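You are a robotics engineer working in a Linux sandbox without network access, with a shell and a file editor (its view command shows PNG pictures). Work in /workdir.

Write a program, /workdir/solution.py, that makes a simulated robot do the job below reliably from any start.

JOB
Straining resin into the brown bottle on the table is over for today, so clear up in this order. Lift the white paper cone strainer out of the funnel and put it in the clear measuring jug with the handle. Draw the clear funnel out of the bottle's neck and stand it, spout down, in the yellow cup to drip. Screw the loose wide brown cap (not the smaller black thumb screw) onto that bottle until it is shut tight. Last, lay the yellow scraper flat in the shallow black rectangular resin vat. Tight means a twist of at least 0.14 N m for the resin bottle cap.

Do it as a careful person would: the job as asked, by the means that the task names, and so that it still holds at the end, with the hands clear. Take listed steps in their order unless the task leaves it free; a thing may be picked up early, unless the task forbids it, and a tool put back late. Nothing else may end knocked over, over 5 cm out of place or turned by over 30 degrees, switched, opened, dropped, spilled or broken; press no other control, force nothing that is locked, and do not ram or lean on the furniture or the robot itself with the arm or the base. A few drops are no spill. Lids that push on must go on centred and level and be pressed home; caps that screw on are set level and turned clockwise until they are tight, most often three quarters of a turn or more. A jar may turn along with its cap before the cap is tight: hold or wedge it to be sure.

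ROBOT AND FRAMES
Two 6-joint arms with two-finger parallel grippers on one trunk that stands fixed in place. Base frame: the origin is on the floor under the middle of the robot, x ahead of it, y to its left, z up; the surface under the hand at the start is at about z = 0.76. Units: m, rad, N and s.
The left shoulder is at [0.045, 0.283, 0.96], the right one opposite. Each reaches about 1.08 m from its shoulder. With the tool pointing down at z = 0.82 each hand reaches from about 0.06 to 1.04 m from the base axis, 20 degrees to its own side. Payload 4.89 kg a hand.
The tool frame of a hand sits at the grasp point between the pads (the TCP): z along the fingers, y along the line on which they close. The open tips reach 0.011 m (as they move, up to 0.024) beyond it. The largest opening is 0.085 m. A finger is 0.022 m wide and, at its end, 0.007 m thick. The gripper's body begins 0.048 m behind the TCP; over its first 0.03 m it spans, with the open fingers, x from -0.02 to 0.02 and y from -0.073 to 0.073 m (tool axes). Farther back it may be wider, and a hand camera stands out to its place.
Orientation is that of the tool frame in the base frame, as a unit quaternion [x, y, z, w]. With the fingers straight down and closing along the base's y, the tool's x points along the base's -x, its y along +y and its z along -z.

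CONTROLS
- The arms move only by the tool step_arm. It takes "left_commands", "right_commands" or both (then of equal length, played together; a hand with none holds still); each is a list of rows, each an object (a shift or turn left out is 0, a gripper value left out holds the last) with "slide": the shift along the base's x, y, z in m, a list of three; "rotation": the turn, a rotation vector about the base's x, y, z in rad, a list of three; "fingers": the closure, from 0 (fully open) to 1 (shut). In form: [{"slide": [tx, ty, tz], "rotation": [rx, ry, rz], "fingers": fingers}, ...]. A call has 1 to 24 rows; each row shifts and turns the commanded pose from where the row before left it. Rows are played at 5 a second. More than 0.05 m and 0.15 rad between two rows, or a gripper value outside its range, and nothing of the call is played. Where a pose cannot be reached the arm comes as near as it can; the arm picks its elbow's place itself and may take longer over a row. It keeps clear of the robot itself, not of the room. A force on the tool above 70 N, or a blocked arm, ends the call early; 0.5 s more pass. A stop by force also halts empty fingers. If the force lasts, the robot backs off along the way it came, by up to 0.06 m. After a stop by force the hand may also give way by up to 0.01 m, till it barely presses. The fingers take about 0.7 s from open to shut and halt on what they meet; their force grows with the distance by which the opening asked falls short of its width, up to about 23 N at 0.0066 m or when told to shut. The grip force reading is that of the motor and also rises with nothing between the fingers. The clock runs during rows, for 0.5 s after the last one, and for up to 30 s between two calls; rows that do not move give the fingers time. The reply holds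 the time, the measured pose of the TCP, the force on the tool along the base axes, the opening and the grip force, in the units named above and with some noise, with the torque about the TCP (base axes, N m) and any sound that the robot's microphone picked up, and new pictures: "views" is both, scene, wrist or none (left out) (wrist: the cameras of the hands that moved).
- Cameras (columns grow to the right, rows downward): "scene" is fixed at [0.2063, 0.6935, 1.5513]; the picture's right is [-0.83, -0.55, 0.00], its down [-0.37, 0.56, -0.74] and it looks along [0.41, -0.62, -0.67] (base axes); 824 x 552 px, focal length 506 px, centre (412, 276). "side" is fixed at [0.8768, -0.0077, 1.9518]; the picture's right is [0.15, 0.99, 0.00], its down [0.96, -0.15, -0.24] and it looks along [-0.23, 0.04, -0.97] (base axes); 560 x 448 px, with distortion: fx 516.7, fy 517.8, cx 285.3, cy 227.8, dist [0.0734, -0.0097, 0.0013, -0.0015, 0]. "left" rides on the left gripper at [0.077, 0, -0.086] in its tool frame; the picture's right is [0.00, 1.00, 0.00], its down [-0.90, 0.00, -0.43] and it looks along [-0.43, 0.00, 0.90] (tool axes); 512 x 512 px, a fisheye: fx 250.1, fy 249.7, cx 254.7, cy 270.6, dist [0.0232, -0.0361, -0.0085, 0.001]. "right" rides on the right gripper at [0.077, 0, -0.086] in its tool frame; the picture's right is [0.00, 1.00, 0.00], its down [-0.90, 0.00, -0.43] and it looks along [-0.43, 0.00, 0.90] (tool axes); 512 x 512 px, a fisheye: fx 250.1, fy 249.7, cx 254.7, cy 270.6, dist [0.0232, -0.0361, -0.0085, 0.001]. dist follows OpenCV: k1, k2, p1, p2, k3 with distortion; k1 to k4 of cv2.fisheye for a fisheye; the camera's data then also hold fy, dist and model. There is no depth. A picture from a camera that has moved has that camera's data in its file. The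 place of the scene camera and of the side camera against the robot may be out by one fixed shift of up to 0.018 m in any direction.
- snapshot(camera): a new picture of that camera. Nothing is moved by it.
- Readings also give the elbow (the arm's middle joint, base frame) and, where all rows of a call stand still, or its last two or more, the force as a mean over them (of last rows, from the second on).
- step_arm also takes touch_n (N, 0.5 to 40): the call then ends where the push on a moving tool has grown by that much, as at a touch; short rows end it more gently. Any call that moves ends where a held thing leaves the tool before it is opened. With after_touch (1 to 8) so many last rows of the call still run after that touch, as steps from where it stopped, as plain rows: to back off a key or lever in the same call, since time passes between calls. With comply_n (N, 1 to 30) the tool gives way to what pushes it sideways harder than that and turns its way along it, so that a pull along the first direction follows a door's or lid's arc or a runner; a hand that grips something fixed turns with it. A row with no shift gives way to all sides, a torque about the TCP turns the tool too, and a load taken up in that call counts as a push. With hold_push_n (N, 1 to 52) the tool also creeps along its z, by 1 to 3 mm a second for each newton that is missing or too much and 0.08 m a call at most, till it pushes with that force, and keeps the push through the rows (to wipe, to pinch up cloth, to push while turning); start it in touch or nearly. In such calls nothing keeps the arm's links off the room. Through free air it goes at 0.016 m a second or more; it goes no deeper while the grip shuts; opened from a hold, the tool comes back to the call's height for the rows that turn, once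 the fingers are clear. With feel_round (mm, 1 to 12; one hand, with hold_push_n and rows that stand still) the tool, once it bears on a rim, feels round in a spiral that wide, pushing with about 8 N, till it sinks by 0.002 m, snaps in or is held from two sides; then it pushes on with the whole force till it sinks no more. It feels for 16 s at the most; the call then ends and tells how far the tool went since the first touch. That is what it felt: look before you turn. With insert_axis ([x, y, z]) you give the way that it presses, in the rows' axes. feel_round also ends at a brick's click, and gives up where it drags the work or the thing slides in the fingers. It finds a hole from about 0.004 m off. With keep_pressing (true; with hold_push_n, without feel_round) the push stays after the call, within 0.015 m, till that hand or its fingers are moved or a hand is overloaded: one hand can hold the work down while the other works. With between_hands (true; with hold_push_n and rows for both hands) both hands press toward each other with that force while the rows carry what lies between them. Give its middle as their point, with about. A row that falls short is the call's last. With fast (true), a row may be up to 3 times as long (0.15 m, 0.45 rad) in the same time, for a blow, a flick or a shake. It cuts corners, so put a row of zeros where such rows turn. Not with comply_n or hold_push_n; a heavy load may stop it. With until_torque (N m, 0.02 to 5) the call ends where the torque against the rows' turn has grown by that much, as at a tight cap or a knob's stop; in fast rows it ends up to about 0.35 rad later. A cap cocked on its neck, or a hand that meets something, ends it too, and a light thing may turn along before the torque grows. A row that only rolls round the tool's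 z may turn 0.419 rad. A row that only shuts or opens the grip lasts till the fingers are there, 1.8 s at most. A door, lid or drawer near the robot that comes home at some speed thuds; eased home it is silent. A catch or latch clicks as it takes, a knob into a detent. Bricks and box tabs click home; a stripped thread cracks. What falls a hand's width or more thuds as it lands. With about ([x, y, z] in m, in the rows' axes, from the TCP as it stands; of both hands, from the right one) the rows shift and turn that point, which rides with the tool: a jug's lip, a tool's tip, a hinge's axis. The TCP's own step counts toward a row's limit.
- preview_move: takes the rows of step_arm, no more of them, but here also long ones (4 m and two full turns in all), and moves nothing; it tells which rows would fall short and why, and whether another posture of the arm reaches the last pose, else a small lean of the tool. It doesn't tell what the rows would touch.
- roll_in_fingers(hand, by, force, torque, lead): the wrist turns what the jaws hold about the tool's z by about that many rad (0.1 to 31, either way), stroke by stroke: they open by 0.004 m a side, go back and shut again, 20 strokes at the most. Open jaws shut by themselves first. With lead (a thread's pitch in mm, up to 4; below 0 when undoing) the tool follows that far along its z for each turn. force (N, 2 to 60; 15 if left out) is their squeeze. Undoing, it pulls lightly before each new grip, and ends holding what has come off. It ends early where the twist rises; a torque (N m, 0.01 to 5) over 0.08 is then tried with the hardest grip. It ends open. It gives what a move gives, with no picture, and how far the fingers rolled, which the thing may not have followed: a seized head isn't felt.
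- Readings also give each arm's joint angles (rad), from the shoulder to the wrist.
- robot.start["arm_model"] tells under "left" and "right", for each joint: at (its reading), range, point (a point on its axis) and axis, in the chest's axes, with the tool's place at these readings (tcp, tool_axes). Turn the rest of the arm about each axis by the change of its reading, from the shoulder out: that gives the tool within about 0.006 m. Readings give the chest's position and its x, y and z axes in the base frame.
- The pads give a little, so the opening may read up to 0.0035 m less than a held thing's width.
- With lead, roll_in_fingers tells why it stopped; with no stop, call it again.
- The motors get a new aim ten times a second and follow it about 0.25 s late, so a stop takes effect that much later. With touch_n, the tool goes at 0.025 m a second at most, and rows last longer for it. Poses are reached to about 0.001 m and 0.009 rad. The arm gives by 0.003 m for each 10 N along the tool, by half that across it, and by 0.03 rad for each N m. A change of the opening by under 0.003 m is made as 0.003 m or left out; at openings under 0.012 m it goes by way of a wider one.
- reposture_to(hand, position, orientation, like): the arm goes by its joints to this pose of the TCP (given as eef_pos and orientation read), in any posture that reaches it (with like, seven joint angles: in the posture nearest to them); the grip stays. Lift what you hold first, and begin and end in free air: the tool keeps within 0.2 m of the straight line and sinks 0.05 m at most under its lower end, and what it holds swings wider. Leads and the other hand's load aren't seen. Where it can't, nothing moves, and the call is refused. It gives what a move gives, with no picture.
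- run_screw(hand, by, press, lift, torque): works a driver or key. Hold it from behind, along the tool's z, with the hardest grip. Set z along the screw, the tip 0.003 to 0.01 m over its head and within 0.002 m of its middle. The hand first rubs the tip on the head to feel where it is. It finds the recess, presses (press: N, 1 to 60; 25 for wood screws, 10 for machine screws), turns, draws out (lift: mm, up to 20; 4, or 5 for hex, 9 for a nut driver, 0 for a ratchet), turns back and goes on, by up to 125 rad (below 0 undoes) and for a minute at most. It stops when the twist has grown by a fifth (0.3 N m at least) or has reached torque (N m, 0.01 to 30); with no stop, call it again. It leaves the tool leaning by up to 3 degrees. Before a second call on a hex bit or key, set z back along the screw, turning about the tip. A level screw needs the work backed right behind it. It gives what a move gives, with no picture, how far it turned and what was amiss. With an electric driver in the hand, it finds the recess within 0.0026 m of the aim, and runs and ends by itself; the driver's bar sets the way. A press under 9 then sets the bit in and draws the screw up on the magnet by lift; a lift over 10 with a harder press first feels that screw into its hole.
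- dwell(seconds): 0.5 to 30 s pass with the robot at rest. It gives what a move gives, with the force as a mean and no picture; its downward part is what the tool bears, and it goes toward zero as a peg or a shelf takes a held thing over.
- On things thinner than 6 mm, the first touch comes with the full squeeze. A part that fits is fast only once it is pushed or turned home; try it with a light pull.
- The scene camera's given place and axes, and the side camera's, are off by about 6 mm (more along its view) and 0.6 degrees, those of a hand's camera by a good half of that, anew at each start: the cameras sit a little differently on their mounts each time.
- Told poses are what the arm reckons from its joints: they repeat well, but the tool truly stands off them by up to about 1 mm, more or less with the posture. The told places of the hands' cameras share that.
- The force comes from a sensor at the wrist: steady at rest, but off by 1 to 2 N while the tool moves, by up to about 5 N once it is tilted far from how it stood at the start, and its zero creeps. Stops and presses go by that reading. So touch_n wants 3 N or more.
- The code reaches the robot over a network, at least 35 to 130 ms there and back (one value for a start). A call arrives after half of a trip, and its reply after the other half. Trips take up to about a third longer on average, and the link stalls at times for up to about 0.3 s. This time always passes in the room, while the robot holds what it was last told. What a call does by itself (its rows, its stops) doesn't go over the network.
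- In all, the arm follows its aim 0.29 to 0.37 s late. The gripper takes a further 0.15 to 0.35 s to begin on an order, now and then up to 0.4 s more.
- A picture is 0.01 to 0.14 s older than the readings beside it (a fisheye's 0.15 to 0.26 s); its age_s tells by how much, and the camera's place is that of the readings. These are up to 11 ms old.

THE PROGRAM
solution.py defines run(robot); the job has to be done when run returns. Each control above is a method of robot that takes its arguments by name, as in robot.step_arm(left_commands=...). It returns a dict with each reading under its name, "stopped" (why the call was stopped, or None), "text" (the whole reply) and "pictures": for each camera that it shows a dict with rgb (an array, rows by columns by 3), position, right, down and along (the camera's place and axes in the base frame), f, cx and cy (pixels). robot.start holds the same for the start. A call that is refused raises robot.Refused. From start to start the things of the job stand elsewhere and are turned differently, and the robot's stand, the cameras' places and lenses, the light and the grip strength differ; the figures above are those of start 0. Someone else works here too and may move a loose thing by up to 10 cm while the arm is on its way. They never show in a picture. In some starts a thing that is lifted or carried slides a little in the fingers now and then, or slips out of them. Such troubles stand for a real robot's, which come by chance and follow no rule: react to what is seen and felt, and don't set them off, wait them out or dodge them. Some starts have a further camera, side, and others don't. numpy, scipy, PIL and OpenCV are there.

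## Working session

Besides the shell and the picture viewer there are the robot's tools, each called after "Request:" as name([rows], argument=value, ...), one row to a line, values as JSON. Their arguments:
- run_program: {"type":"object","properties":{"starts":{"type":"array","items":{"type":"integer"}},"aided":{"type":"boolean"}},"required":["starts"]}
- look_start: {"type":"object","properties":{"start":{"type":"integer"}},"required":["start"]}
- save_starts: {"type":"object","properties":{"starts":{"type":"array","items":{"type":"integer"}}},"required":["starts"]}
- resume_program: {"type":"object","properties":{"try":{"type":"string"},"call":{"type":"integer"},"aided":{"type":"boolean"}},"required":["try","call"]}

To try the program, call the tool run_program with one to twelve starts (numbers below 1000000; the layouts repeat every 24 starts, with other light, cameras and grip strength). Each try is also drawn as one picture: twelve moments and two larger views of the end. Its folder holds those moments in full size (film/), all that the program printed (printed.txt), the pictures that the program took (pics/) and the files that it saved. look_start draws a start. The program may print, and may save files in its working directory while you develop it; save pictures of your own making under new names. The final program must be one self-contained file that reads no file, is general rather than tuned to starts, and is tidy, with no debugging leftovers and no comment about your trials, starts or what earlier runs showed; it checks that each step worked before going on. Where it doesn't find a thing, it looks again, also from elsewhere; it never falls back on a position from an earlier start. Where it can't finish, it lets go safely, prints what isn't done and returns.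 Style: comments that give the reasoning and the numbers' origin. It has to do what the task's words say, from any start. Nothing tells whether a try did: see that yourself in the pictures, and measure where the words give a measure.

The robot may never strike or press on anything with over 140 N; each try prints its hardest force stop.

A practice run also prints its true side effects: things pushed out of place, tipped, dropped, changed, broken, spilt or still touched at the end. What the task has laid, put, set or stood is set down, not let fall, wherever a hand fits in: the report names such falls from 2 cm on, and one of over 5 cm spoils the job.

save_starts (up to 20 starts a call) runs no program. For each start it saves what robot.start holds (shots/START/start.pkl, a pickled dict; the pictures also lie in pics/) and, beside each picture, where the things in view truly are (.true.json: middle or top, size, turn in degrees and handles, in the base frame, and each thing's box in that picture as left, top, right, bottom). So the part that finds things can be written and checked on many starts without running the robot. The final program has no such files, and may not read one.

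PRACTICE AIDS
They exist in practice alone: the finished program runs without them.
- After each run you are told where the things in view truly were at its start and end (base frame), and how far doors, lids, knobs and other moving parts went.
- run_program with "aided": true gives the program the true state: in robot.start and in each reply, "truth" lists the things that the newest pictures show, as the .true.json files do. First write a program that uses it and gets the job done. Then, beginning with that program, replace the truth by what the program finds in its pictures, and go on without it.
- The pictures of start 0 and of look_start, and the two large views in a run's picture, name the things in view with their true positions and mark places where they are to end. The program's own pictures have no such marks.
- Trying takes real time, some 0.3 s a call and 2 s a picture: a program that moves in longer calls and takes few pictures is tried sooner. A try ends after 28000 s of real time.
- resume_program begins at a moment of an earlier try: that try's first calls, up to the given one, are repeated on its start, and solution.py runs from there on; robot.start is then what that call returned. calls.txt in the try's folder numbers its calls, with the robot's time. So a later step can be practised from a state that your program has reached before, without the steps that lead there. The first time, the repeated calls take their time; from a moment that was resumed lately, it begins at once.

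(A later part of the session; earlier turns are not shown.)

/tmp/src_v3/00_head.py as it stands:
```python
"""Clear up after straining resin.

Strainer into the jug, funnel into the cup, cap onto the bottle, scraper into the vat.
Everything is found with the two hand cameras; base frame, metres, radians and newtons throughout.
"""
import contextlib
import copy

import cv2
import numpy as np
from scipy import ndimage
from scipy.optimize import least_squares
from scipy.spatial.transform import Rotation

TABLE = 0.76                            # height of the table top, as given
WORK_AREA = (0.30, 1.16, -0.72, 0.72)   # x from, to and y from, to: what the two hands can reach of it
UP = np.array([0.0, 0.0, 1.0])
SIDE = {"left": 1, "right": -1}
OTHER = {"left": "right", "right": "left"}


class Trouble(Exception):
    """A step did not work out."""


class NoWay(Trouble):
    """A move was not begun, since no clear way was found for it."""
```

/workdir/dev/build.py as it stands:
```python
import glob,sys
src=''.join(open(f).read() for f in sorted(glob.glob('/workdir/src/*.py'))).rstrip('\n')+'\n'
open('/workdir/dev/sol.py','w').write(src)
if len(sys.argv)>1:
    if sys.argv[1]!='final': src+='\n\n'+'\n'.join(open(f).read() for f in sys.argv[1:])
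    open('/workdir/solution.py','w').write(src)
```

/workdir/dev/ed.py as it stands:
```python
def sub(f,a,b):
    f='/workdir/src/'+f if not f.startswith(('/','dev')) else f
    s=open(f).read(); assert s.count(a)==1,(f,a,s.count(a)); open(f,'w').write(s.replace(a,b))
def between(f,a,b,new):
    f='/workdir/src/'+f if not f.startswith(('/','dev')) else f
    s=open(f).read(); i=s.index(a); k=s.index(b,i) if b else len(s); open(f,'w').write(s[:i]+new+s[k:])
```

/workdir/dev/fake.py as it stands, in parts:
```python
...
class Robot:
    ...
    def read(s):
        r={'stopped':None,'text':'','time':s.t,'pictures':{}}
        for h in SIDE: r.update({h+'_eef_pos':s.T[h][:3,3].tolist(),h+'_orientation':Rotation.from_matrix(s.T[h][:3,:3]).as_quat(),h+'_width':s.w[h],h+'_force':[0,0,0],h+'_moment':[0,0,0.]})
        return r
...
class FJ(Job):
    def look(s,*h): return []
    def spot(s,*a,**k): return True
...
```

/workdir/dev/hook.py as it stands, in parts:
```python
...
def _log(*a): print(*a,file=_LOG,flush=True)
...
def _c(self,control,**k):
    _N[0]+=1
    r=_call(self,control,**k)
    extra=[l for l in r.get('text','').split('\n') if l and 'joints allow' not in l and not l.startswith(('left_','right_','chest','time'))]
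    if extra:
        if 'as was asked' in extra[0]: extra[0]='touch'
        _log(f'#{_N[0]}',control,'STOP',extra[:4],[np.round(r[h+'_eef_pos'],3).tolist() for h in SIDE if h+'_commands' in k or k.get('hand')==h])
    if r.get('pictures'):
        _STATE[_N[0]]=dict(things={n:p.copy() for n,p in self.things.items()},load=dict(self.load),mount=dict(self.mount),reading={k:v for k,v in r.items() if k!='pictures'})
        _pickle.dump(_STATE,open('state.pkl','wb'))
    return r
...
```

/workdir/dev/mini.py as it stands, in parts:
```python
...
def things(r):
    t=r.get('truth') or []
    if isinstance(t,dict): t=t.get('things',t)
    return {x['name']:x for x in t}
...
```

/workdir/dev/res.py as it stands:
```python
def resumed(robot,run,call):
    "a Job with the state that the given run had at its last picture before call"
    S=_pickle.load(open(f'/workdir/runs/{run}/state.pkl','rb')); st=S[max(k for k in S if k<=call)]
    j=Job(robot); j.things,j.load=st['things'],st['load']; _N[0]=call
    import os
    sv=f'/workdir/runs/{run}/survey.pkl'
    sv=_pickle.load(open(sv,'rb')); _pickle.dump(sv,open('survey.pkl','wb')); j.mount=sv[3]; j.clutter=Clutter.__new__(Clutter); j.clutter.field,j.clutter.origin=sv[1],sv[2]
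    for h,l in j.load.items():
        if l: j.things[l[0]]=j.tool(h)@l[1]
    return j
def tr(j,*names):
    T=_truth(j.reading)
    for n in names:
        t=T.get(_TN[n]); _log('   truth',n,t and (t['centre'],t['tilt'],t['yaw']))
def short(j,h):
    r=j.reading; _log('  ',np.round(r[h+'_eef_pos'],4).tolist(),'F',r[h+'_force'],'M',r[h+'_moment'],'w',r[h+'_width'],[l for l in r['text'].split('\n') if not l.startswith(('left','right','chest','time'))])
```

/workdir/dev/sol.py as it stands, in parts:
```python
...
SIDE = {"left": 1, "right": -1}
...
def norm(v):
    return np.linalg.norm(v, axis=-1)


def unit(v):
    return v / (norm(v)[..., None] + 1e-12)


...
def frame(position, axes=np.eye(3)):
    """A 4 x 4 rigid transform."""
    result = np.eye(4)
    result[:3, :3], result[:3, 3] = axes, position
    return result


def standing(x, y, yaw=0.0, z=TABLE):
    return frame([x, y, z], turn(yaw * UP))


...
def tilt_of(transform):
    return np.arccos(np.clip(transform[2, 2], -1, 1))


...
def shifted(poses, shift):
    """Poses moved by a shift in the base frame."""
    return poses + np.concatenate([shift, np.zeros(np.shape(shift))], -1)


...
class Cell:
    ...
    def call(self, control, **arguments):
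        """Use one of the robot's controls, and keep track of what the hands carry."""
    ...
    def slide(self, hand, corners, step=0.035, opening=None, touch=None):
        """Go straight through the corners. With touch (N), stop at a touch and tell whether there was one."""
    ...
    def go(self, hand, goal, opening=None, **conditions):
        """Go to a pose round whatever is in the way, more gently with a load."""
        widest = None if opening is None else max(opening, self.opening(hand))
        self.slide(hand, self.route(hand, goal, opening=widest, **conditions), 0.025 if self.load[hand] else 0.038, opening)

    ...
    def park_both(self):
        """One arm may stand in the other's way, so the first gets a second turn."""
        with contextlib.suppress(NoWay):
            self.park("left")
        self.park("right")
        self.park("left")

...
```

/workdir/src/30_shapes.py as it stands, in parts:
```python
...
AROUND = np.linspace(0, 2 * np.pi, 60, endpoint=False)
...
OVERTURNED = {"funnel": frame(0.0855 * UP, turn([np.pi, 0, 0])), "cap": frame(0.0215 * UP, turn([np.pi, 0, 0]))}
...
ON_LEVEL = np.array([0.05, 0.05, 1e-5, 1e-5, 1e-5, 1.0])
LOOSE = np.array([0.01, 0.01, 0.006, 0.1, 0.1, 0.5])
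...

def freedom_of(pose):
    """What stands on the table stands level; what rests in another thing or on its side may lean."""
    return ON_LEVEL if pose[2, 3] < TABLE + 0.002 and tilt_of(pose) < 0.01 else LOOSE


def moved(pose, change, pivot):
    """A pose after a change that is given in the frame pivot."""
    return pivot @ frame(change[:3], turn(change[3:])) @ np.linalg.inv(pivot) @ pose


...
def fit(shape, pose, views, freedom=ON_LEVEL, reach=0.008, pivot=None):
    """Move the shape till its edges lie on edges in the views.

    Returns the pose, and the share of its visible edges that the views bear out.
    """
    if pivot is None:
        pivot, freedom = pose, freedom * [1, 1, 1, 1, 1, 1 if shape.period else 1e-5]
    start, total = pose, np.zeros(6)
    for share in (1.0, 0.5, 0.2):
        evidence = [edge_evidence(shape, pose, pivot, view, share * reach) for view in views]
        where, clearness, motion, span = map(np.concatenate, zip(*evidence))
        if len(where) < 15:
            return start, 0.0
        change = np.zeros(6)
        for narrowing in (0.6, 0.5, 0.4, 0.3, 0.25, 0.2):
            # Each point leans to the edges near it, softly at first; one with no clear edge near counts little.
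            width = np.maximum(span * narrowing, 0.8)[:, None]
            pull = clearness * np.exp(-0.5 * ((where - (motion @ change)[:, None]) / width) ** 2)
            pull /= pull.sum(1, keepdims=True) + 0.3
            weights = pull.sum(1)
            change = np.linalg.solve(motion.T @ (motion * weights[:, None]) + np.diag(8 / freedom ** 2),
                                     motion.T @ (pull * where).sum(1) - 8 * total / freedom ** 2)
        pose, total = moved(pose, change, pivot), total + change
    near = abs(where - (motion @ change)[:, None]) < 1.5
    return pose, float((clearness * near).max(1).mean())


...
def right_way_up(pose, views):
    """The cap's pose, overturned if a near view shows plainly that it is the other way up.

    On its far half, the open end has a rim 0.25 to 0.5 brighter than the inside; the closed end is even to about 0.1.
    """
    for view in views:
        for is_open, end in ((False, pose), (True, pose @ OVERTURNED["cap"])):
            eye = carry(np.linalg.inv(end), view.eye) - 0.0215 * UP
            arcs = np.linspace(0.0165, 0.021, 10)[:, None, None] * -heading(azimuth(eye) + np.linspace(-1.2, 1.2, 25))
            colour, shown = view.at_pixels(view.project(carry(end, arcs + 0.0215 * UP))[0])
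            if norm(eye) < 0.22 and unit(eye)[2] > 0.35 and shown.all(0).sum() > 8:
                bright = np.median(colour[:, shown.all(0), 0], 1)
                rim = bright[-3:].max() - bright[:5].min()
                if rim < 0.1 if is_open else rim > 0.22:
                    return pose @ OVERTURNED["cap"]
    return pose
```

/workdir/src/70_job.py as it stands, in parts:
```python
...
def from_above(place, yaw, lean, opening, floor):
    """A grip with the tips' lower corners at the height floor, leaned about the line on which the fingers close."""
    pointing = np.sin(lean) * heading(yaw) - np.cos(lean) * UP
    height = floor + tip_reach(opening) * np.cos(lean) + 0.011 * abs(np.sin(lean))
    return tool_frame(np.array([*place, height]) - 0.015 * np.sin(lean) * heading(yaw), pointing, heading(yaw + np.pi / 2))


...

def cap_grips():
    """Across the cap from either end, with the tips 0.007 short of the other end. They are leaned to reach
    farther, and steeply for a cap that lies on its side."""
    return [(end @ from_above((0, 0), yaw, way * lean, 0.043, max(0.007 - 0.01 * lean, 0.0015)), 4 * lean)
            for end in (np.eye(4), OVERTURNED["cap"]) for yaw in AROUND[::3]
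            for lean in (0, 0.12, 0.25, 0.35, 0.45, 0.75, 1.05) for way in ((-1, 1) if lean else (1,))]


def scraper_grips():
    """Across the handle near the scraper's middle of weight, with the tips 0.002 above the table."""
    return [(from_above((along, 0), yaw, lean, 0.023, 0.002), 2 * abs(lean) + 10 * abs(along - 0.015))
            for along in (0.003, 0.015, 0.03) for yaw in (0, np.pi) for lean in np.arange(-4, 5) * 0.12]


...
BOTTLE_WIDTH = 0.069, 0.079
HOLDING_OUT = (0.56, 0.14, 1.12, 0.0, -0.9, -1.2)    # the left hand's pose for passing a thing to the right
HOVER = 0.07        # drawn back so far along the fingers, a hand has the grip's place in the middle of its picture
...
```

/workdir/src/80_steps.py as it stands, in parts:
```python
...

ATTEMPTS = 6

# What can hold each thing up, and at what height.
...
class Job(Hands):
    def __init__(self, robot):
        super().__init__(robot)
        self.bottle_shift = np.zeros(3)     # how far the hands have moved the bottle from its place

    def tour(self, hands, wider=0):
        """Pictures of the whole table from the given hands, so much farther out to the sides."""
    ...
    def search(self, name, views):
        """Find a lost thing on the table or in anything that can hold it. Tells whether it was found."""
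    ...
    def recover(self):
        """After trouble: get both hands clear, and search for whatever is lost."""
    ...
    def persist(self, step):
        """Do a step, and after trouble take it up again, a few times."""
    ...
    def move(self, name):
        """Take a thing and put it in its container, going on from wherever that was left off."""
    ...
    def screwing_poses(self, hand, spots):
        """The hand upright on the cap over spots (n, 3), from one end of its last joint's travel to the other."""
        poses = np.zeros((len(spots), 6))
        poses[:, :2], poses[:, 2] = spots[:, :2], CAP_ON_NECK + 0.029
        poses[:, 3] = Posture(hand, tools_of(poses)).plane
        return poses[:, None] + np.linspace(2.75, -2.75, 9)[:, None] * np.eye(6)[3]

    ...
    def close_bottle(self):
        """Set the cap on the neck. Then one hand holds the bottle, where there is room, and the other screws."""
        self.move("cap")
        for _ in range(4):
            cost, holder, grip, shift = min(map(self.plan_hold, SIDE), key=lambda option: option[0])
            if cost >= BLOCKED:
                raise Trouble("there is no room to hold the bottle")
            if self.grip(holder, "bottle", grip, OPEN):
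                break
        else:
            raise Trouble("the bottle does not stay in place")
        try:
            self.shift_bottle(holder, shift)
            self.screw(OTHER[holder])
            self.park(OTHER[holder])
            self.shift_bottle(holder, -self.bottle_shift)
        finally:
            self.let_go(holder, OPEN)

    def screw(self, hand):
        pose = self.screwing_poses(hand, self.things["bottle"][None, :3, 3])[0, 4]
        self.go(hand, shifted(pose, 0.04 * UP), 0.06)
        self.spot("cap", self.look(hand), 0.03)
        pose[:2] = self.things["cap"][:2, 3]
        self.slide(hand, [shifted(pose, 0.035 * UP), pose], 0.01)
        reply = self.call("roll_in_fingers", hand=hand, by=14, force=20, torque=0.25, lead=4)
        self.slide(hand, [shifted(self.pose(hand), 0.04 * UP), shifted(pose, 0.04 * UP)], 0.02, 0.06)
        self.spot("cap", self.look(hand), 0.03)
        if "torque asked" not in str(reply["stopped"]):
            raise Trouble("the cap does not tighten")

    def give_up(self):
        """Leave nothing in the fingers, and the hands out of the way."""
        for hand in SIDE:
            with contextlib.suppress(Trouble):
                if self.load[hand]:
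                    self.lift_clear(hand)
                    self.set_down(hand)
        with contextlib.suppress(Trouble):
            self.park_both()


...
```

Request:
resume_program(try="022_start13", call=63, aided=true)

```text
start 13: the program ran to its end; ended at 286 s after 41 calls; force stops 0; side effects: none; picture: runs/025_start13/film.png
truly, at the start (base frame, m): paint strainer middle [0.825, 0.113, 0.98], turned 57.0 degrees; measuring jug middle [0.577, 0.398, 0.832], turned 117.0 degrees; funnel middle [0.827, 0.117, 0.934], turned 57.0 degrees; plastic beaker top [0.53, 0.001, 0.764], turned 152.0 degrees; grey resin bottle middle [0.825, 0.113, 0.844], turned 16.0 degrees; plastic scraper middle [0.889, -0.249, 0.765], turned -142.0 degrees; vat top [0.689, -0.229, 0.764], turned -91.0 degrees
truly, at the end (base frame, m): paint strainer middle [0.583, 0.386, 0.891], turned 16.0 degrees; measuring jug middle [0.577, 0.398, 0.832], turned 117.0 degrees; funnel middle [0.528, -0.001, 0.835], turned -89.0 degrees; plastic beaker top [0.53, 0.001, 0.764], turned 152.0 degrees; grey resin bottle middle [0.825, 0.113, 0.844], turned 16.0 degrees; plastic scraper middle [0.889, -0.249, 0.765], turned -142.0 degrees; vat top [0.689, -0.229, 0.764], turned -91.0 degrees
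truly, parts that move: spray trigger turns from 0 (shut) to 26 (open) degrees: -0 at the start, -0 to -0 on the way, -0 at the end; printer power switch slides from 0 (shut) to 9 (open) mm: -0 at the start, -0 to -0 on the way, -0 at the end; printer print button slides from 0 (shut) to 2 (open) mm: -0 at the start, -0 to -0 on the way, -0 at the end; printer clean button slides from 0 (shut) to 2 (open) mm: -0 at the start, -0 to -0 on the way, -0 at the end; right vat clamp turns from 0 (shut) to 90 (open) degrees: 0 at the start, 0 to 0 on the way, 0 at the end; printer home button slides from 0 (shut) to 2 (open) mm: -0 at the start, -0 to -0 on the way, -0 at the end; printer up button slides from 0 (shut) to 2 (open) mm: -0 at the start, -0 to -0 on the way, -0 at the end; middle table drawer slides from 0 (shut) to 330 (open) mm: 0 at the start, 0 to 0 on the way, 0 at the end
```

View /workdir/runs/025_start13/film.png

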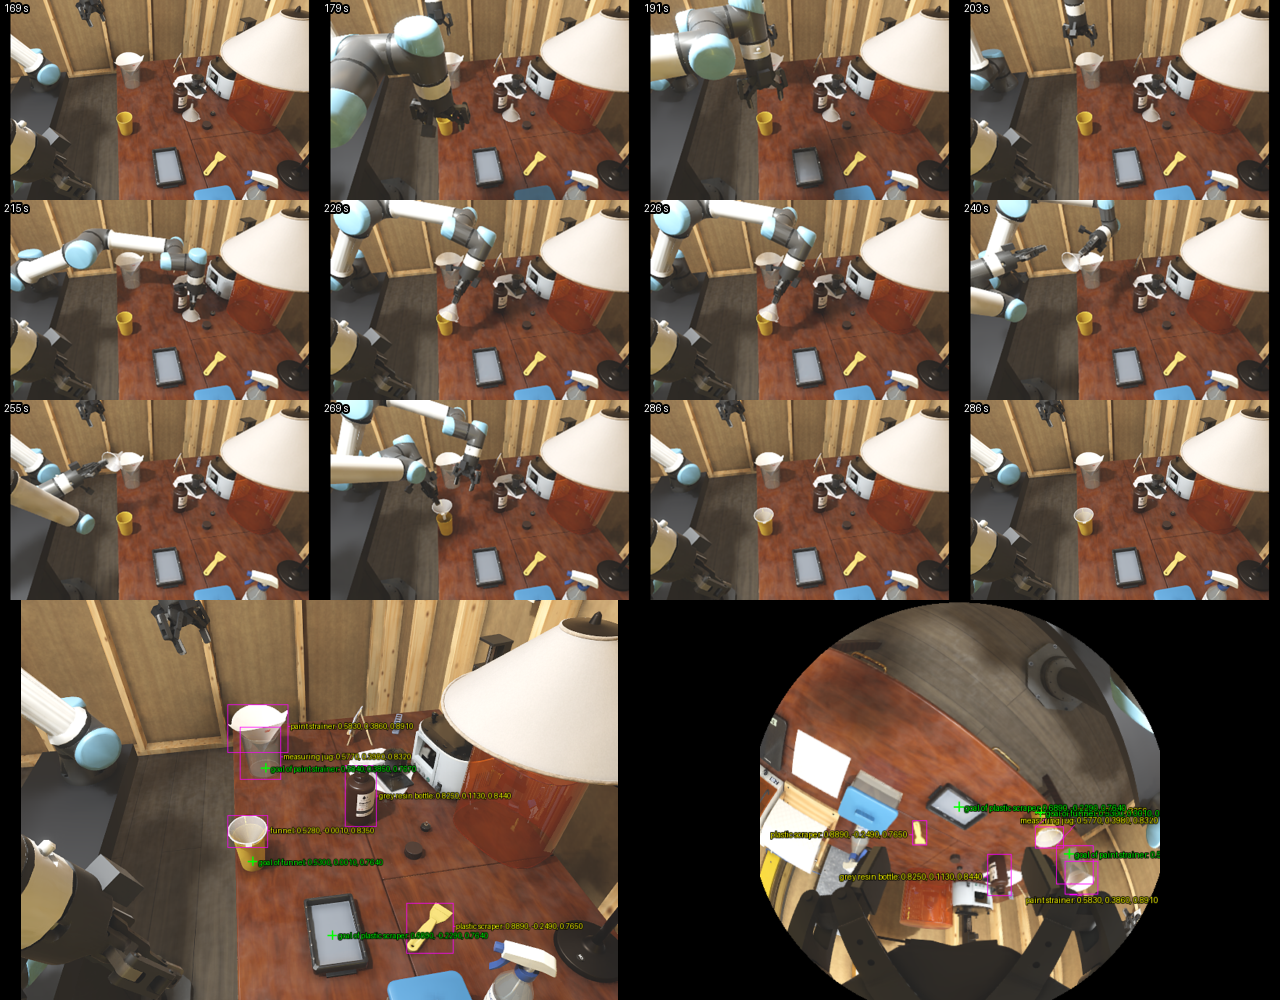

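```bash
cd /workdir; python dev/lg.py -a 025 | cut -c1-170 | sed -n 8,24p; cat > /tmp/x.py <<'EOF'
def run(robot):
    job=resumed(robot,'022_start22',123)
    job.load={h:None for h in SIDE}; job.things['cap']=standing(0.716,0.013); job.lost={'cap'}; job.unsettled={'cap'}
    job.recover()
    job.persist(job.close_bottle)
    job.park_both()
EOF
python dev/build.py dev/hook.py dev/res.py /tmp/x.py
```

```text
   #78 t217 grip (left funnel . 0.028) -> True w 0.0137
   #80 t220 check_load (left) -> 0.833 funnel [0.871, 0.046, 0.885] tilt 179 yaw 0 | err [-1, -1, -1] tilt 180 yaw -37.0 w 0.0137
   #84 t234 check_load (left) -> 0.763 funnel [0.558, 0.137, 1.12] tilt 93 yaw -32 | err [0, -2, 2] tilt 93 yaw -35.0 w 0.0137
   #84 t234 plan_pick (funnel) -> (right .)
   #90 t250 hand_over (left) -> right  cpu 1.3
   #93 t264 watch (left [0.53, 0.0, 0.86] 0.450) -> None
   #94 t265 check_load (right) -> 0.597 funnel [0.527, -0.001, 0.883] tilt 2 yaw -127 | err [0, -2, 1] tilt 2 yaw -89.0 w 0.0043
   #94 t265 spot (cup) -> 0.689 cup [0.53, -0.001, 0.76] tilt 0 yaw -0 | err [0, -2, 0] tilt 0 yaw 152.0
   #94 t265 line_up (funnel cup) -> [0.0003, -0.0003, 0.0] [0.65 0.83 0.7  0.84]
   #95 t266 bring (right 0.088) -> (. [0.502, 0.036, 0.89, 0.626, 0.049, -0.533])
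   #97 t270 check_load (right) -> 0.649 funnel [0.53, -0.0, 0.848] tilt 0 yaw -126 | err [0, -2, 1] tilt 2 yaw -88.0 w 0.0043
   #97 t270 spot (cup) -> 0.643 cup [0.53, -0.001, 0.76] tilt 0 yaw -0 | err [0, -2, 0] tilt 0 yaw 152.0
   #97 t270 line_up (funnel cup) -> [0.0007, 0.0006, 0.0] [0.67 0.85 0.79 0.82]
   #99 t274 check_load (right) -> 0.591 funnel [0.529, -0.001, 0.797] tilt 1 yaw -127 | err [0, -2, 1] tilt 2 yaw -88.0 w 0.0043
   #99 t274 spot (cup) -> 0.576 cup [0.528, 0.001, 0.76] tilt 0 yaw 0 | err [-2, 0, 0] tilt 0 yaw 152.0
   #99 t274 line_up (funnel cup) -> [0.0037, -0.0015, 0.0] [0.61 0.85 0.64 0.92]
   #101 t277 put (right) -> None
```

Request:
resume_program(try="022_start22", call=123, aided=true)

```text
start 22: the program ran to its end; ended at 665 s after 155 calls; force stops 0; side effects: resin bottle/cap was dropped, not set down; funnel was dropped, not set down; picture: runs/026_start22/film.png
truly, at the start (base frame, m): paint strainer middle [0.761, 0.063, 0.98], turned 56.0 degrees; measuring jug middle [0.482, 0.23, 0.832], turned 179.0 degrees; funnel middle [0.764, 0.067, 0.934], turned 56.0 degrees; plastic beaker top [0.457, -0.052, 0.764], turned 95.0 degrees; grey resin bottle middle [0.761, 0.063, 0.844], turned 14.0 degrees; plastic scraper middle [0.647, -0.089, 0.765], turned -54.0 degrees; vat top [0.52, -0.4, 0.764], turned -12.0 degrees; plastic cup middle [0.457, -0.052, 0.81], turned 95.0 degrees
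truly, at the end (base frame, m): paint strainer middle [0.496, 0.229, 0.891], turned 40.0 degrees; measuring jug middle [0.482, 0.23, 0.832], turned 179.0 degrees; funnel middle [0.459, -0.051, 0.835], turned 61.0 degrees; plastic beaker top [0.454, -0.054, 0.764], turned 97.0 degrees; grey resin bottle middle [0.762, 0.065, 0.844], turned 17.0 degrees; plastic scraper middle [0.647, -0.089, 0.765], turned -54.0 degrees; vat top [0.52, -0.4, 0.764], turned -12.0 degrees; resin vat middle [0.52, -0.4, 0.773], turned -12.0 degrees; wash tub lid middle [0.715, -0.512, 0.852], turned -90.0 degrees; spray trigger middle [0.821, -0.466, 0.924], turned to -0.0 degrees (shut 0.0, open 26.0)
truly, parts that move: spray trigger turns from 0 (shut) to 26 (open) degrees: -0 at the start, -0 to -0 on the way, -0 at the end; easel back leg turns from 0 (shut) to 34 (open) degrees: -0 at the start, -0 to -0 on the way, -0 at the end; lamp swing arm turns from 0 (shut) to 80 (open) degrees: 0 at the start, 0 to 0 on the way, 0 at the end; right vat clamp turns from 0 (shut) to 90 (open) degrees: 0 at the start, 0 to 0 on the way, 0 at the end; printer home button slides from 0 (shut) to 2 (open) mm: -0 at the start, -0 to -0 on the way, -0 at the end; printer clean button slides from 0 (shut) to 2 (open) mm: -0 at the start, -0 to -0 on the way, -0 at the end; middle table drawer slides from 0 (shut) to 330 (open) mm: 0 at the start, 0 to 0 on the way, 0 at the end; left table drawer slides from 0 (shut) to 330 (open) mm: 0 at the start, 0 to 0 on the way, 0 at the end
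```

```bash
cd /workdir; python dev/lg.py -a 026 | grep -E "spot \(cap|RAISED|search|hand_over|plan_|roll|put|grip|STOP" | cut -c1-190 | head -60
```

```text
   #130 t322 search (cap) -> True NOTE cap [0.604, 0.043, 0.76] tilt 0 yaw 0 | err [1, 0, 0] tilt 180 yaw -145.0 [(0.79, 0.47), (0.6, 0.58)] cpu 17.8
   #130 t322 plan_pick (cap) -> (left .)
   #133 t348 spot (cap) -> 0.796 cap [0.602, 0.043, 0.781] tilt 180 yaw 0 | err [-1, 0, -1] tilt 180 yaw -145.0
   #133 t348 grip (left cap . 0.066) -> False w 0.0644
   #133 t348 plan_pick (cap) -> (right .)  cpu 1.8
   #136 t360 spot (cap) -> 0.747 cap [0.602, 0.045, 0.776] tilt 179 yaw -0 | err [-1, 2, -6] tilt 180 yaw -145.0
   #138 t364 spot (cap) -> 0.652 cap [0.602, 0.047, 0.777] tilt 175 yaw -0 | err [-1, 3, -5] tilt 180 yaw -145.0
   #140 t368 spot (cap) -> 0.607 cap [0.602, 0.044, 0.758] tilt 6 yaw -0 | err [-1, 2, -2] tilt 180 yaw -145.0
   #141 t369 grip (right cap . 0.066) -> False w 0.0644
   #141 t369 plan_pick (cap) -> (left .)
   #144 t380 spot (cap) -> 0.823 cap [0.605, 0.045, 0.775] tilt 174 yaw -0 | err [2, 1, -7] tilt 180 yaw -145.0
   #144 t380 grip (left cap . 0.066) -> False w 0.0644
   #144 t380 plan_pick (cap) -> (right .)  cpu 1.6
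   #147 t393 spot (cap) -> 0.730 cap [0.605, 0.046, 0.773] tilt 175 yaw -1 | err [2, 2, -9] tilt 180 yaw -145.0
   #149 t396 spot (cap) -> 0.657 cap [0.603, 0.048, 0.774] tilt 173 yaw -1 | err [0, 4, -8] tilt 180 yaw -145.0
   #151 t400 spot (cap) -> 0.695 cap [0.602, 0.045, 0.757] tilt 6 yaw -0 | err [-1, 3, -3] tilt 180 yaw -145.0
   #152 t401 grip (right cap . 0.066) -> False w 0.0644
   #152 move (cap) RAISED Trouble('the cap does not stay in place')
   #152 close_bottle () RAISED Trouble('the cap does not stay in place')
   #154 t407 plan_pick (cap) -> (left .)
   #156 t414 spot (cap) -> 0.819 cap [0.604, 0.044, 0.776] tilt 175 yaw -1 | err [1, 0, -6] tilt 180 yaw -145.0
   #156 t414 grip (left cap . 0.066) -> False w 0.0644
   #156 t414 plan_pick (cap) -> (right .)  cpu 1.6
   #159 t426 spot (cap) -> 0.783 cap [0.604, 0.046, 0.774] tilt 173 yaw -1 | err [0, 3, -8] tilt 180 yaw -145.0
   #161 t430 spot (cap) -> 0.756 cap [0.602, 0.045, 0.754] tilt 7 yaw -1 | err [0, 3, -6] tilt 180 yaw -145.0
   #162 t431 grip (right cap . 0.066) -> False w 0.0644
   #162 t431 plan_pick (cap) -> (left .)
   #165 t441 spot (cap) -> 0.707 cap [0.605, 0.042, 0.776] tilt 169 yaw -2 | err [0, -3, -6] tilt 180 yaw -145.0
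   #165 t441 grip (left cap . 0.066) -> False w 0.0644
   #165 t441 plan_pick (cap) -> (right .)  cpu 1.6
   #168 t451 spot (cap) -> 0.779 cap [0.605, 0.046, 0.774] tilt 175 yaw -1 | err [1, 3, -8] tilt 180 yaw -145.0
   #170 t455 spot (cap) -> 0.791 cap [0.605, 0.046, 0.776] tilt 174 yaw -1 | err [1, 3, -6] tilt 180 yaw -145.0
   #172 t458 spot (cap) -> 0.691 cap [0.602, 0.047, 0.779] tilt 175 yaw -1 | err [-1, 3, -3] tilt 180 yaw -145.0
   #173 t460 grip (right cap . 0.066) -> True w 0.0436
   #178 t473 plan_pick (cap) -> (left .)
   #183 t486 hand_over (right) -> left
   #194 step_arm STOP ['touch'] [[0.768, 0.067, 0.955]]
   #204 step_arm STOP ['touch'] [[0.767, 0.067, 0.955]]
   #222 step_arm STOP ['touch'] [[0.765, 0.066, 0.954]]
   #234 step_arm STOP ['touch'] [[0.766, 0.066, 0.955]]
   #256 step_arm STOP ['touch'] [[0.766, 0.069, 0.941]]
   #259 t583 put (left) -> None  cpu 6.6
   #260 t584 spot (cap) -> 0.774 cap [0.762, 0.064, 0.915] tilt 2 yaw -162 | err [-1, 0, 0] tilt 0 yaw -22.0
   #260 t584 plan_hold (left) -> (209.076 left . [0.0, 0.0, 0.0])
   #260 t584 plan_hold (right) -> (2.434 right . [0.0, 0.0, 0.0])
   #268 t602 grip (right bottle . 0.085) -> True w 0.0712
   #270 t607 spot (cap 0.030) -> 0.781 cap [0.759, 0.066, 0.919] tilt 2 yaw -162 | err [-3, 1, 4] tilt 0 yaw -21.0
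   #274 t654 spot (cap 0.030) -> 0.778 cap [0.759, 0.066, 0.914] tilt 2 yaw -162 | err [-2, 0, 4] tilt 0 yaw -108.0
   plan cap:l cap:r cap:l cap:r cap:l cap:r cap:l cap:r cap:l HANDOVER left:l209.1 righ:r2.4 roll7.6
```

```bash
cd /workdir; python dev/lg.py -a 026 | grep -E "^   #(17[4-9]|18[0-9]|19[0-9]|20[0-4]|25[0-9]) " | cut -c1-190 | head -50
```

```text
   #175 t463 check_load (right) -> 0.639 cap [0.601, 0.047, 0.818] tilt 177 yaw -1 | err [-1, 3, -3] tilt 180 yaw -145.0 w 0.0436
   #178 t473 check_load (right) -> 0.795 cap [0.558, -0.136, 1.123] tilt 100 yaw -55 | err [1, 1, 1] tilt 99 yaw -156.0 w 0.0436
   #178 t473 plan_pick (cap) -> (left .)
   #183 t486 hand_over (right) -> left
   #187 t504 watch (right [0.76, 0.063, 0.933] 0.150) -> None
   #188 t505 check_load (left) -> 0.785 cap [0.758, 0.061, 0.954] tilt 1 yaw -162 | err [0, -1, 1] tilt 2 yaw -23.0 w 0.0424
   #188 t505 spot (bottle) -> 0.696 bottle [0.763, 0.062, 0.76] tilt 0 yaw 0 | err [2, -1, 0] tilt 0 yaw 15.0
   #188 t505 line_up (cap bottle) -> [-0.0, -0.0007, 0.0] [0.81 0.   0.83 0.69]
   #190 t507 check_load (left) -> 0.798 cap [0.763, 0.06, 0.953] tilt 1 yaw -162 | err [-1, 0, 1] tilt 1 yaw -23.0 w 0.0424
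   #190 t507 spot (bottle) -> 0.683 bottle [0.763, 0.062, 0.76] tilt 0 yaw 0 | err [2, -1, 0] tilt 0 yaw 15.0
   #190 t507 line_up (cap bottle) -> [-0.0, -0.0011, 0.0] [0.77 0.   0.82 0.68]
   #191 t508 bring (left 0.040) -> (. [0.768, 0.067, 0.939, 0.955, -0.311, 0.002])
   #193 t510 check_load (left) -> 0.786 cap [0.764, 0.06, 0.938] tilt 1 yaw -162 | err [-1, -1, 1] tilt 1 yaw -23.0 w 0.0424
   #193 t510 spot (bottle) -> 0.720 bottle [0.762, 0.062, 0.76] tilt 0 yaw 0 | err [1, -1, 0] tilt 0 yaw 15.0
   #193 t510 line_up (cap bottle) -> [-0.0, -0.0003, 0.0] [0.73 0.   0.83 0.7 ]
   #194 step_arm STOP ['touch'] [[0.768, 0.067, 0.955]]
   #195 t513 check_load (left) -> 0.738 cap [0.763, 0.061, 0.928] tilt 0 yaw -162 | err [-1, -1, 0] tilt 0 yaw -23.0 w 0.0424
   #195 t513 spot (bottle) -> 0.644 bottle [0.76, 0.062, 0.76] tilt 0 yaw 0 | err [-1, -1, 0] tilt 0 yaw 15.0
   #195 t513 line_up (cap bottle) -> [-0.0, -0.001, 0.0] [0.78 0.   0.74 0.63]
   #197 t515 watch (right [0.76, 0.062, 0.933] 0.150) -> None
   #198 t516 check_load (left) -> 0.812 cap [0.763, 0.061, 0.953] tilt 0 yaw -162 | err [-1, 0, 1] tilt 0 yaw -23.0 w 0.0424
   #198 t516 spot (bottle) -> 0.728 bottle [0.762, 0.062, 0.76] tilt 0 yaw 0 | err [1, -1, 0] tilt 0 yaw 15.0
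   #198 t516 line_up (cap bottle) -> [-0.0, -0.0011, 0.0] [0.8  0.   0.85 0.73]
   #200 t518 check_load (left) -> 0.777 cap [0.762, 0.061, 0.953] tilt 0 yaw -162 | err [-1, 0, 1] tilt 1 yaw -23.0 w 0.0424
   #200 t518 spot (bottle) -> 0.650 bottle [0.763, 0.062, 0.76] tilt 0 yaw 0 | err [2, -1, 0] tilt 0 yaw 15.0
   #200 t518 line_up (cap bottle) -> [-0.0, -0.0013, 0.0] [0.75 0.   0.83 0.73]
   #201 t519 bring (left 0.040) -> (. [0.767, 0.066, 0.939, 0.955, -0.312, 0.005])
   #203 t521 check_load (left) -> 0.726 cap [0.763, 0.061, 0.938] tilt 1 yaw -162 | err [-1, -1, 1] tilt 0 yaw -23.0 w 0.0424
   #203 t521 spot (bottle) -> 0.734 bottle [0.762, 0.062, 0.76] tilt 0 yaw 0 | err [1, -1, 0] tilt 0 yaw 15.0
   #203 t521 line_up (cap bottle) -> [-0.0, -0.0016, 0.0] [0.75 0.   0.79 0.71]
   #204 step_arm STOP ['touch'] [[0.767, 0.067, 0.955]]
   #250 t572 check_load (left) -> 0.796 cap [0.762, 0.06, 0.953] tilt 0 yaw -162 | err [-2, -1, 1] tilt 0 yaw -23.0 w 0.0424
   #250 t572 spot (bottle) -> 0.708 bottle [0.767, 0.062, 0.76] tilt 0 yaw 0 | err [6, -1, 0] tilt 0 yaw 15.0
   #250 t572 line_up (cap bottle) -> [-0.002, -0.0013, 0.0] [0.79 0.78 0.84 0.69]
   #252 t574 check_load (left) -> 0.818 cap [0.764, 0.061, 0.953] tilt 1 yaw -162 | err [-1, -1, 1] tilt 0 yaw -23.0 w 0.0424
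   #252 t574 spot (bottle) -> 0.717 bottle [0.763, 0.062, 0.76] tilt 0 yaw 0 | err [2, -1, 0] tilt 0 yaw 15.0
   #252 t574 line_up (cap bottle) -> [-0.0, -0.0012, 0.0] [0.79 0.   0.83 0.72]
   #253 t575 bring (left 0.040) -> (. [0.767, 0.066, 0.939, 0.956, -0.308, 0.003])  cpu 1.7
   #255 t577 check_load (left) -> 0.822 cap [0.761, 0.062, 0.938] tilt 0 yaw -162 | err [-1, -1, 1] tilt 0 yaw -23.0 w 0.0424
   #255 t577 spot (bottle) -> 0.670 bottle [0.762, 0.062, 0.76] tilt 0 yaw 0 | err [1, -1, 0] tilt 0 yaw 15.0
   #255 t577 line_up (cap bottle) -> [-0.0, -0.0009, 0.0] [0.82 0.   0.83 0.71]
   #256 step_arm STOP ['touch'] [[0.766, 0.069, 0.941]]
   #257 t580 check_load (left) -> 0.759 cap [0.761, 0.063, 0.916] tilt 1 yaw -162 | err [-1, 0, 1] tilt 0 yaw -22.0 w 0.0424
   #257 t580 spot (bottle) -> 0.645 bottle [0.762, 0.063, 0.76] tilt 0 yaw 0 | err [0, -1, 0] tilt 0 yaw 15.0
   #257 t580 line_up (cap bottle) -> [-0.0, -0.0012, 0.0] [0.82 0.   0.74 0.67]
   #259 t583 put (left) -> None  cpu 6.6
```

```bash
cd /workdir; grep -h "roll_in" runs/026_start22/log.txt | cut -c1-600; cat > /tmp/e.py <<'EOF'
exec(open('dev/ed.py').read())
between('30_shapes.py','def freedom_of','def moved','''def freedom_of(pose):
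    """What rests squarely on the table, any way up, stays so; what rests in another thing, or askew, may lean."""
    upright, square = pose[2, 2] > 0.5, abs(np.sin(2 * tilt_of(pose))) < 0.002
    return ON_LEVEL if square and (pose[2, 3] < TABLE + 0.002 or not upright) else LOOSE


''')
sub('30_shapes.py','''    if pivot is None:
        pivot, freedom = pose, freedom * [1, 1, 1, 1, 1, 1 if shape.period else 1e-5]
''','''    if pivot is None:
        pivot, turning_shows = frame(pose[:3, 3]), shape.period or abs(pose[2, 2]) < 0.9
        freedom = freedom * [1, 1, 1, 1, 1, 1 if turning_shows else 1e-5]
''')
sub('30_shapes.py','''            if norm(eye) < 0.22 and unit(eye)[2] > 0.35 and''','''            if 0.14 < norm(eye) < 0.22 and unit(eye)[2] > 0.35 and''')
sub('30_shapes.py','''the closed end is even to about 0.1.
''','''the closed end is even to about 0.1.
    From too near, the hand's own shadow hides that.
''')
between('70_job.py','def cap_grips','def scraper_grips','''def cap_grips():
    """Across the cap from either end, with the tips 0.007 short of the other. They are leaned to reach farther, and
    steeply for a cap on its side; best the way that lowers the camera, which then sees the neck under the cap."""
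    return [(end @ from_above((0, 0), yaw, lean, 0.043, max(0.007 - 0.01 * abs(lean), 0.0015)), max(4 * lean, -16 * lean))
            for end in (np.eye(4), OVERTURNED["cap"]) for yaw in AROUND[::3]
            for lean in (-0.35, -0.12, 0, 0.12, 0.25, 0.35, 0.45, 0.75, 1.05)]


''')
sub('70_job.py','HOLDING_OUT = (0.56, 0.14, 1.12, 0.0, -0.9, -1.2)','HOLDING_OUT = (0.62, 0.14, 1.12, 0.0, -0.9, -1.2)')
sub('80_steps.py','''        self.bottle_shift = np.zeros(3)     # how far the hands have moved the bottle from its place
''','''        self.bottle_shift = np.zeros(3)     # how far the hands have moved the bottle from its place
        self.thread_taken = False           # whether the cap has gone down its thread
''')
between('80_steps.py','    def screw(self','    def give_up','''    def screw(self, hand):
        """Turn the cap on the held bottle till it is tight, and check that it has gone down its thread."""
        pose = self.screwing_poses(hand, self.things["bottle"][None, :3, 3])[0, 4]
        above = shifted(pose, 0.04 * UP)
        self.go(hand, above, 0.06)
        self.spot("cap", self.look(hand), 0.03)
        pose[:2], height = self.things["cap"][:2, 3], self.things["cap"][2, 3]
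        self.slide(hand, [shifted(pose, 0.035 * UP), pose], 0.01)
        reply = self.call("roll_in_fingers", hand=hand, by=14, force=20, torque=TIGHT, lead=4)
        self.slide(hand, [shifted(self.pose(hand), 0.04 * UP), above], 0.02, 0.06)
        self.spot("cap", self.look(hand), 0.03)
        tight = "torque asked" in str(reply["stopped"])
        rolled = float(re.search(r"rolled: (-?[\\d.]+)", reply["text"]).group(1))
        # A cocked cap jams at once or turns for ever, and doesn't sink; one on its thread sinks by 0.005.
        self.thread_taken |= (tight and rolled > 3) or height - self.things["cap"][2, 3] > 0.003
        if not self.thread_taken:
            self.unsettled.add("cap")
            raise Trouble("the cap does not take the thread")
        if not tight:
            raise Trouble("the cap is not tight")

''')
sub('80_steps.py','''        self.move("cap")
''','''        if not self.thread_taken:
            self.move("cap")
''')
sub('80_steps.py','''ATTEMPTS = 6
''','''ATTEMPTS = 6        # at each step
TIGHT = 0.25        # N m: well over the 0.14 asked for, since the wrist's sensor is not exact
''')
sub('00_head.py','import copy\n','import copy\nimport re\n')
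sub('dev/hook.py',"    if r.get('pictures'):","    if control=='roll_in_fingers': _log('   keys',[k for k in r if not k.startswith(('left','right','chest'))])\n    if r.get('pictures'):")
EOF
python /tmp/e.py; grep -n "roll_in" -A3 dev/fake.py | head; echo "DROP={'funnel':2,'cap':3,'scraper':1}" > /tmp/x.py; python dev/build.py dev/hook.py /tmp/x.py dev/drop.py
```

```text
#272 roll_in_fingers STOP ['fingers rolled: 7.61', 'strokes: 5', 'stopped: the twist at the wrist rose to the torque asked for'] [[0.762, 0.064, 0.939]]
42:    def roll_in_fingers(s,**k): return {**s.read(),'stopped':'torque asked','fingers rolled':7.8,'text':'fingers rolled: 7.8'}
43-class FJ(Job):
44-    def look(s,*h): return []
45-    def spot(s,*a,**k): return True
```

Request:
run_program(starts=[17,18,19,21,23], aided=true)

```text
start 17: the program ran to its end; ended at 169 s after 56 calls; force stops 0; side effects: funnel on the floor; picture: runs/027_start17/film.png
truly, at the start (base frame, m): paint strainer middle [0.733, 0.066, 0.98], turned 167.0 degrees; measuring jug middle [0.636, 0.433, 0.832], turned 55.0 degrees; funnel middle [0.729, 0.067, 0.934], turned 167.0 degrees; plastic beaker top [0.524, -0.347, 0.764], turned 34.0 degrees; grey resin bottle middle [0.733, 0.066, 0.844], turned 125.0 degrees; plastic scraper middle [0.744, -0.192, 0.765], turned -71.0 degrees; vat top [0.856, -0.372, 0.764], turned -31.0 degrees
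truly, at the end (base frame, m): paint strainer middle [0.626, 0.421, 0.891], turned 164.0 degrees; measuring jug middle [0.636, 0.433, 0.832], turned 55.0 degrees; funnel middle [0.321, -0.148, 0.02], turned 51.0 degrees; plastic beaker top [0.524, -0.347, 0.764], turned 34.0 degrees; grey resin bottle middle [0.733, 0.066, 0.844], turned 126.0 degrees; plastic scraper middle [0.744, -0.192, 0.765], turned -71.0 degrees; vat top [0.856, -0.372, 0.764], turned -31.0 degrees; plastic cup middle [0.524, -0.347, 0.81], turned 34.0 degrees
truly, parts that move: spray trigger turns from 0 (shut) to 26 (open) degrees: -0 at the start, -0 to -0 on the way, -0 at the end; easel back leg turns from 0 (shut) to 34 (open) degrees: -0 at the start, -0 to -0 on the way, -0 at the end; left vat clamp turns from 0 (shut) to 90 (open) degrees: 0 at the start, 0 to 0 on the way, 0 at the end; printer carriage slides from -88 (shut) to 55 (open) mm: -0 at the start, -0 to -0 on the way, -0 at the end; printer clean button slides from 0 (shut) to 2 (open) mm: -0 at the start, -0 to -0 on the way, -0 at the end; printer print button slides from 0 (shut) to 2 (open) mm: -0 at the start, -0 to -0 on the way, -0 at the end; left table drawer slides from 0 (shut) to 330 (open) mm: 0 at the start, 0 to 0 on the way, 0 at the end; right vat clamp turns from 0 (shut) to 90 (open) degrees: 0 at the start, 0 to 0 on the way, 0 at the end
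Not done, because no hand can get at the funnel: stand the funnel in the cup; screw the cap onto the bottle; lay the scraper in the vat; take the hands away

start 18: the program ran to its end; ended at 662 s after 224 calls; force stops 0; side effects: scraper was dropped, not set down; resin bottle/cap was dropped, not set down; funnel was dropped, not set down; picture: runs/027_start18/film.png
truly, at the start (base frame, m): paint strainer middle [0.842, 0.046, 0.98], turned -106.0 degrees; measuring jug middle [0.519, 0.499, 0.832], turned -80.0 degrees; funnel middle [0.841, 0.042, 0.934], turned -106.0 degrees; plastic beaker top [0.474, -0.14, 0.764], turned 139.0 degrees; grey resin bottle middle [0.842, 0.046, 0.844], turned -147.0 degrees; plastic scraper middle [0.745, -0.015, 0.765], turned -88.0 degrees; vat top [0.868, -0.266, 0.764], turned -57.0 degrees; plastic cup middle [0.474, -0.14, 0.81], turned 139.0 degrees
truly, at the end (base frame, m): paint strainer middle [0.515, 0.515, 0.891], turned -114.0 degrees; measuring jug middle [0.519, 0.499, 0.832], turned -80.0 degrees; funnel middle [0.472, -0.132, 0.835], turned 41.0 degrees; plastic beaker top [0.468, -0.132, 0.764], turned 136.0 degrees; grey resin bottle middle [0.841, 0.048, 0.844], turned -152.0 degrees; plastic scraper middle [0.868, -0.267, 0.767], turned -58.0 degrees; vat top [0.868, -0.266, 0.764], turned -57.0 degrees; wash tub lid middle [0.765, -0.512, 0.852], turned -90.0 degrees
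truly, parts that move: spray trigger turns from 0 (shut) to 26 (open) degrees: -0 at the start, -0 to -0 on the way, -0 at the end; easel back leg turns from 0 (shut) to 34 (open) degrees: -0 at the start, -0 to -0 on the way, -0 at the end; right vat clamp turns from 0 (shut) to 90 (open) degrees: 0 at the start, 0 to 0 on the way, 0 at the end; printer carriage slides from -88 (shut) to 55 (open) mm: -0 at the start, -0 to -0 on the way, -0 at the end; left vat clamp turns from 0 (shut) to 90 (open) degrees: 0 at the start, 0 to 0 on the way, 0 at the end; printer print button slides from 0 (shut) to 2 (open) mm: -0 at the start, -0 to -0 on the way, -0 at the end; printer clean button slides from 0 (shut) to 2 (open) mm: -0 at the start, -0 to -0 on the way, -0 at the end; lamp swing arm turns from 0 (shut) to 80 (open) degrees: 0 at the start, 0 to 0 on the way, 0 at the end

start 19: the program ran to its end; ended at 594 s after 183 calls; force stops 0; side effects: resin bottle/cap was dropped, not set down; funnel was dropped, not set down; picture: runs/027_start19/film.png
truly, at the start (base frame, m): paint strainer middle [0.772, -0.121, 0.98], turned 12.0 degrees; measuring jug middle [0.589, 0.526, 0.832], turned 94.0 degrees; funnel middle [0.776, -0.12, 0.934], turned 12.0 degrees; plastic beaker top [0.501, -0.257, 0.764], turned -13.0 degrees; grey resin bottle middle [0.772, -0.121, 0.844], turned -29.0 degrees; plastic scraper middle [0.596, 0.132, 0.765], turned 163.0 degrees; vat top [0.84, -0.284, 0.764], turned 5.0 degrees; plastic cup middle [0.501, -0.257, 0.81], turned -13.0 degrees
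truly, at the end (base frame, m): paint strainer middle [0.589, 0.511, 0.891], turned 19.0 degrees; measuring jug middle [0.589, 0.526, 0.832], turned 94.0 degrees; funnel middle [0.5, -0.254, 0.835], turned 86.0 degrees; plastic beaker top [0.501, -0.257, 0.764], turned -13.0 degrees; grey resin bottle middle [0.772, -0.121, 0.844], turned -29.0 degrees; plastic scraper middle [0.596, 0.132, 0.765], turned 163.0 degrees; vat top [0.84, -0.284, 0.764], turned 5.0 degrees; plastic cup middle [0.501, -0.257, 0.81], turned -13.0 degrees; wash tub lid middle [0.765, -0.512, 0.852], turned -90.0 degrees
truly, parts that move: spray trigger turns from 0 (shut) to 26 (open) degrees: -0 at the start, -0 to -0 on the way, -0 at the end; easel back leg turns from 0 (shut) to 34 (open) degrees: -0 at the start, -0 to -0 on the way, -0 at the end; lamp swing arm turns from 0 (shut) to 80 (open) degrees: 0 at the start, 0 to 0 on the way, 0 at the end; right vat clamp turns from 0 (shut) to 90 (open) degrees: 0 at the start, 0 to 0 on the way, 0 at the end; printer power switch slides from 0 (shut) to 9 (open) mm: -0 at the start, -0 to -0 on the way, -0 at the end; middle table drawer slides from 0 (shut) to 330 (open) mm: 0 at the start, 0 to 0 on the way, 0 at the end; printer print button slides from 0 (shut) to 2 (open) mm: -0 at the start, -0 to -0 on the way, -0 at the end; printer clean button slides from 0 (shut) to 2 (open) mm: -0 at the start, -0 to -0 on the way, -0 at the end
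Not done, because the cap is not where it was: screw the cap onto the bottle; lay the scraper in the vat; take the hands away

start 21: the program ran to its end; ended at 568 s after 181 calls; force stops 0; side effects: funnel was dropped, not set down; resin bottle/cap was dropped, not set down; picture: runs/027_start21/film.png
truly, at the start (base frame, m): paint strainer middle [0.71, -0.075, 0.98], turned 141.0 degrees; measuring jug middle [0.696, 0.25, 0.832], turned 99.0 degrees; funnel middle [0.707, -0.072, 0.934], turned 141.0 degrees; plastic beaker top [0.543, -0.044, 0.764], turned -5.0 degrees; grey resin bottle middle [0.71, -0.075, 0.844], turned 99.0 degrees; plastic scraper middle [0.923, -0.353, 0.765], turned -89.0 degrees; vat top [0.682, -0.413, 0.764], turned 4.0 degrees; resin vat middle [0.682, -0.413, 0.773], turned 4.0 degrees; wash tub lid middle [0.815, -0.562, 0.852], turned -90.0 degrees; spray trigger middle [0.921, -0.516, 0.924], turned to -0.0 degrees (shut 0.0, open 26.0)
truly, at the end (base frame, m): paint strainer middle [0.697, 0.237, 0.89], turned 125.0 degrees; measuring jug middle [0.696, 0.25, 0.832], turned 99.0 degrees; funnel middle [0.54, -0.041, 0.835], turned -171.0 degrees; plastic beaker top [0.542, -0.044, 0.764], turned -4.0 degrees; grey resin bottle middle [0.71, -0.076, 0.844], turned 100.0 degrees; plastic scraper middle [0.923, -0.353, 0.765], turned -89.0 degrees; vat top [0.682, -0.413, 0.764], turned 4.0 degrees
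truly, parts that move: spray trigger turns from 0 (shut) to 26 (open) degrees: -0 at the start, -0 to -0 on the way, -0 at the end; right vat clamp turns from 0 (shut) to 90 (open) degrees: 0 at the start, 0 to 0 on the way, 0 at the end; printer print button slides from 0 (shut) to 2 (open) mm: -0 at the start, -0 to -0 on the way, -0 at the end; printer power switch slides from 0 (shut) to 9 (open) mm: -0 at the start, -0 to -0 on the way, -0 at the end; printer clean button slides from 0 (shut) to 2 (open) mm: -0 at the start, -0 to -0 on the way, -0 at the end; middle table drawer slides from 0 (shut) to 330 (open) mm: 0 at the start, 0 to 0 on the way, 0 at the end; easel back leg turns from 0 (shut) to 34 (open) degrees: -0 at the start, -0 to -0 on the way, -0 at the end; left vat clamp turns from 0 (shut) to 90 (open) degrees: 0 at the start, 0 to 0 on the way, 0 at the end
Not done, because no hand can get at the cap: screw the cap onto the bottle; lay the scraper in the vat; take the hands away

start 23: the program ran to its end; ended at 79 s after 17 calls; force stops 0; side effects: none; picture: runs/027_start23/film.png
truly, at the start (base frame, m): paint strainer middle [0.784, 0.08, 0.98], turned -20.0 degrees; measuring jug middle [0.526, 0.453, 0.832], turned -19.0 degrees; funnel middle [0.788, 0.078, 0.934], turned -20.0 degrees; plastic beaker top [0.563, 0.148, 0.764], turned -153.0 degrees; grey resin bottle middle [0.784, 0.08, 0.844], turned -62.0 degrees; plastic scraper middle [0.787, -0.108, 0.765], turned -7.0 degrees; vat top [0.827, -0.257, 0.764], turned 157.0 degrees; plastic cup middle [0.563, 0.148, 0.81], turned -153.0 degrees
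truly, at the end (base frame, m): paint strainer middle [0.784, 0.08, 0.98], turned -20.0 degrees; measuring jug middle [0.526, 0.453, 0.832], turned -19.0 degrees; funnel middle [0.788, 0.078, 0.934], turned -20.0 degrees; plastic beaker top [0.563, 0.148, 0.764], turned -153.0 degrees; grey resin bottle middle [0.784, 0.08, 0.844], turned -62.0 degrees; plastic scraper middle [0.787, -0.108, 0.765], turned -7.0 degrees; vat top [0.827, -0.257, 0.764], turned 157.0 degrees; wash tub lid middle [0.765, -0.462, 0.852], turned -90.0 degrees
truly, parts that move: spray trigger turns from 0 (shut) to 26 (open) degrees: -0 at the start, -0 to -0 on the way, -0 at the end; easel back leg turns from 0 (shut) to 34 (open) degrees: -0 at the start, -0 to -0 on the way, -0 at the end
Not done, because the scraper was not found: put the strainer in the jug; stand the funnel in the cup; screw the cap onto the bottle; lay the scraper in the vat; take the hands away
```

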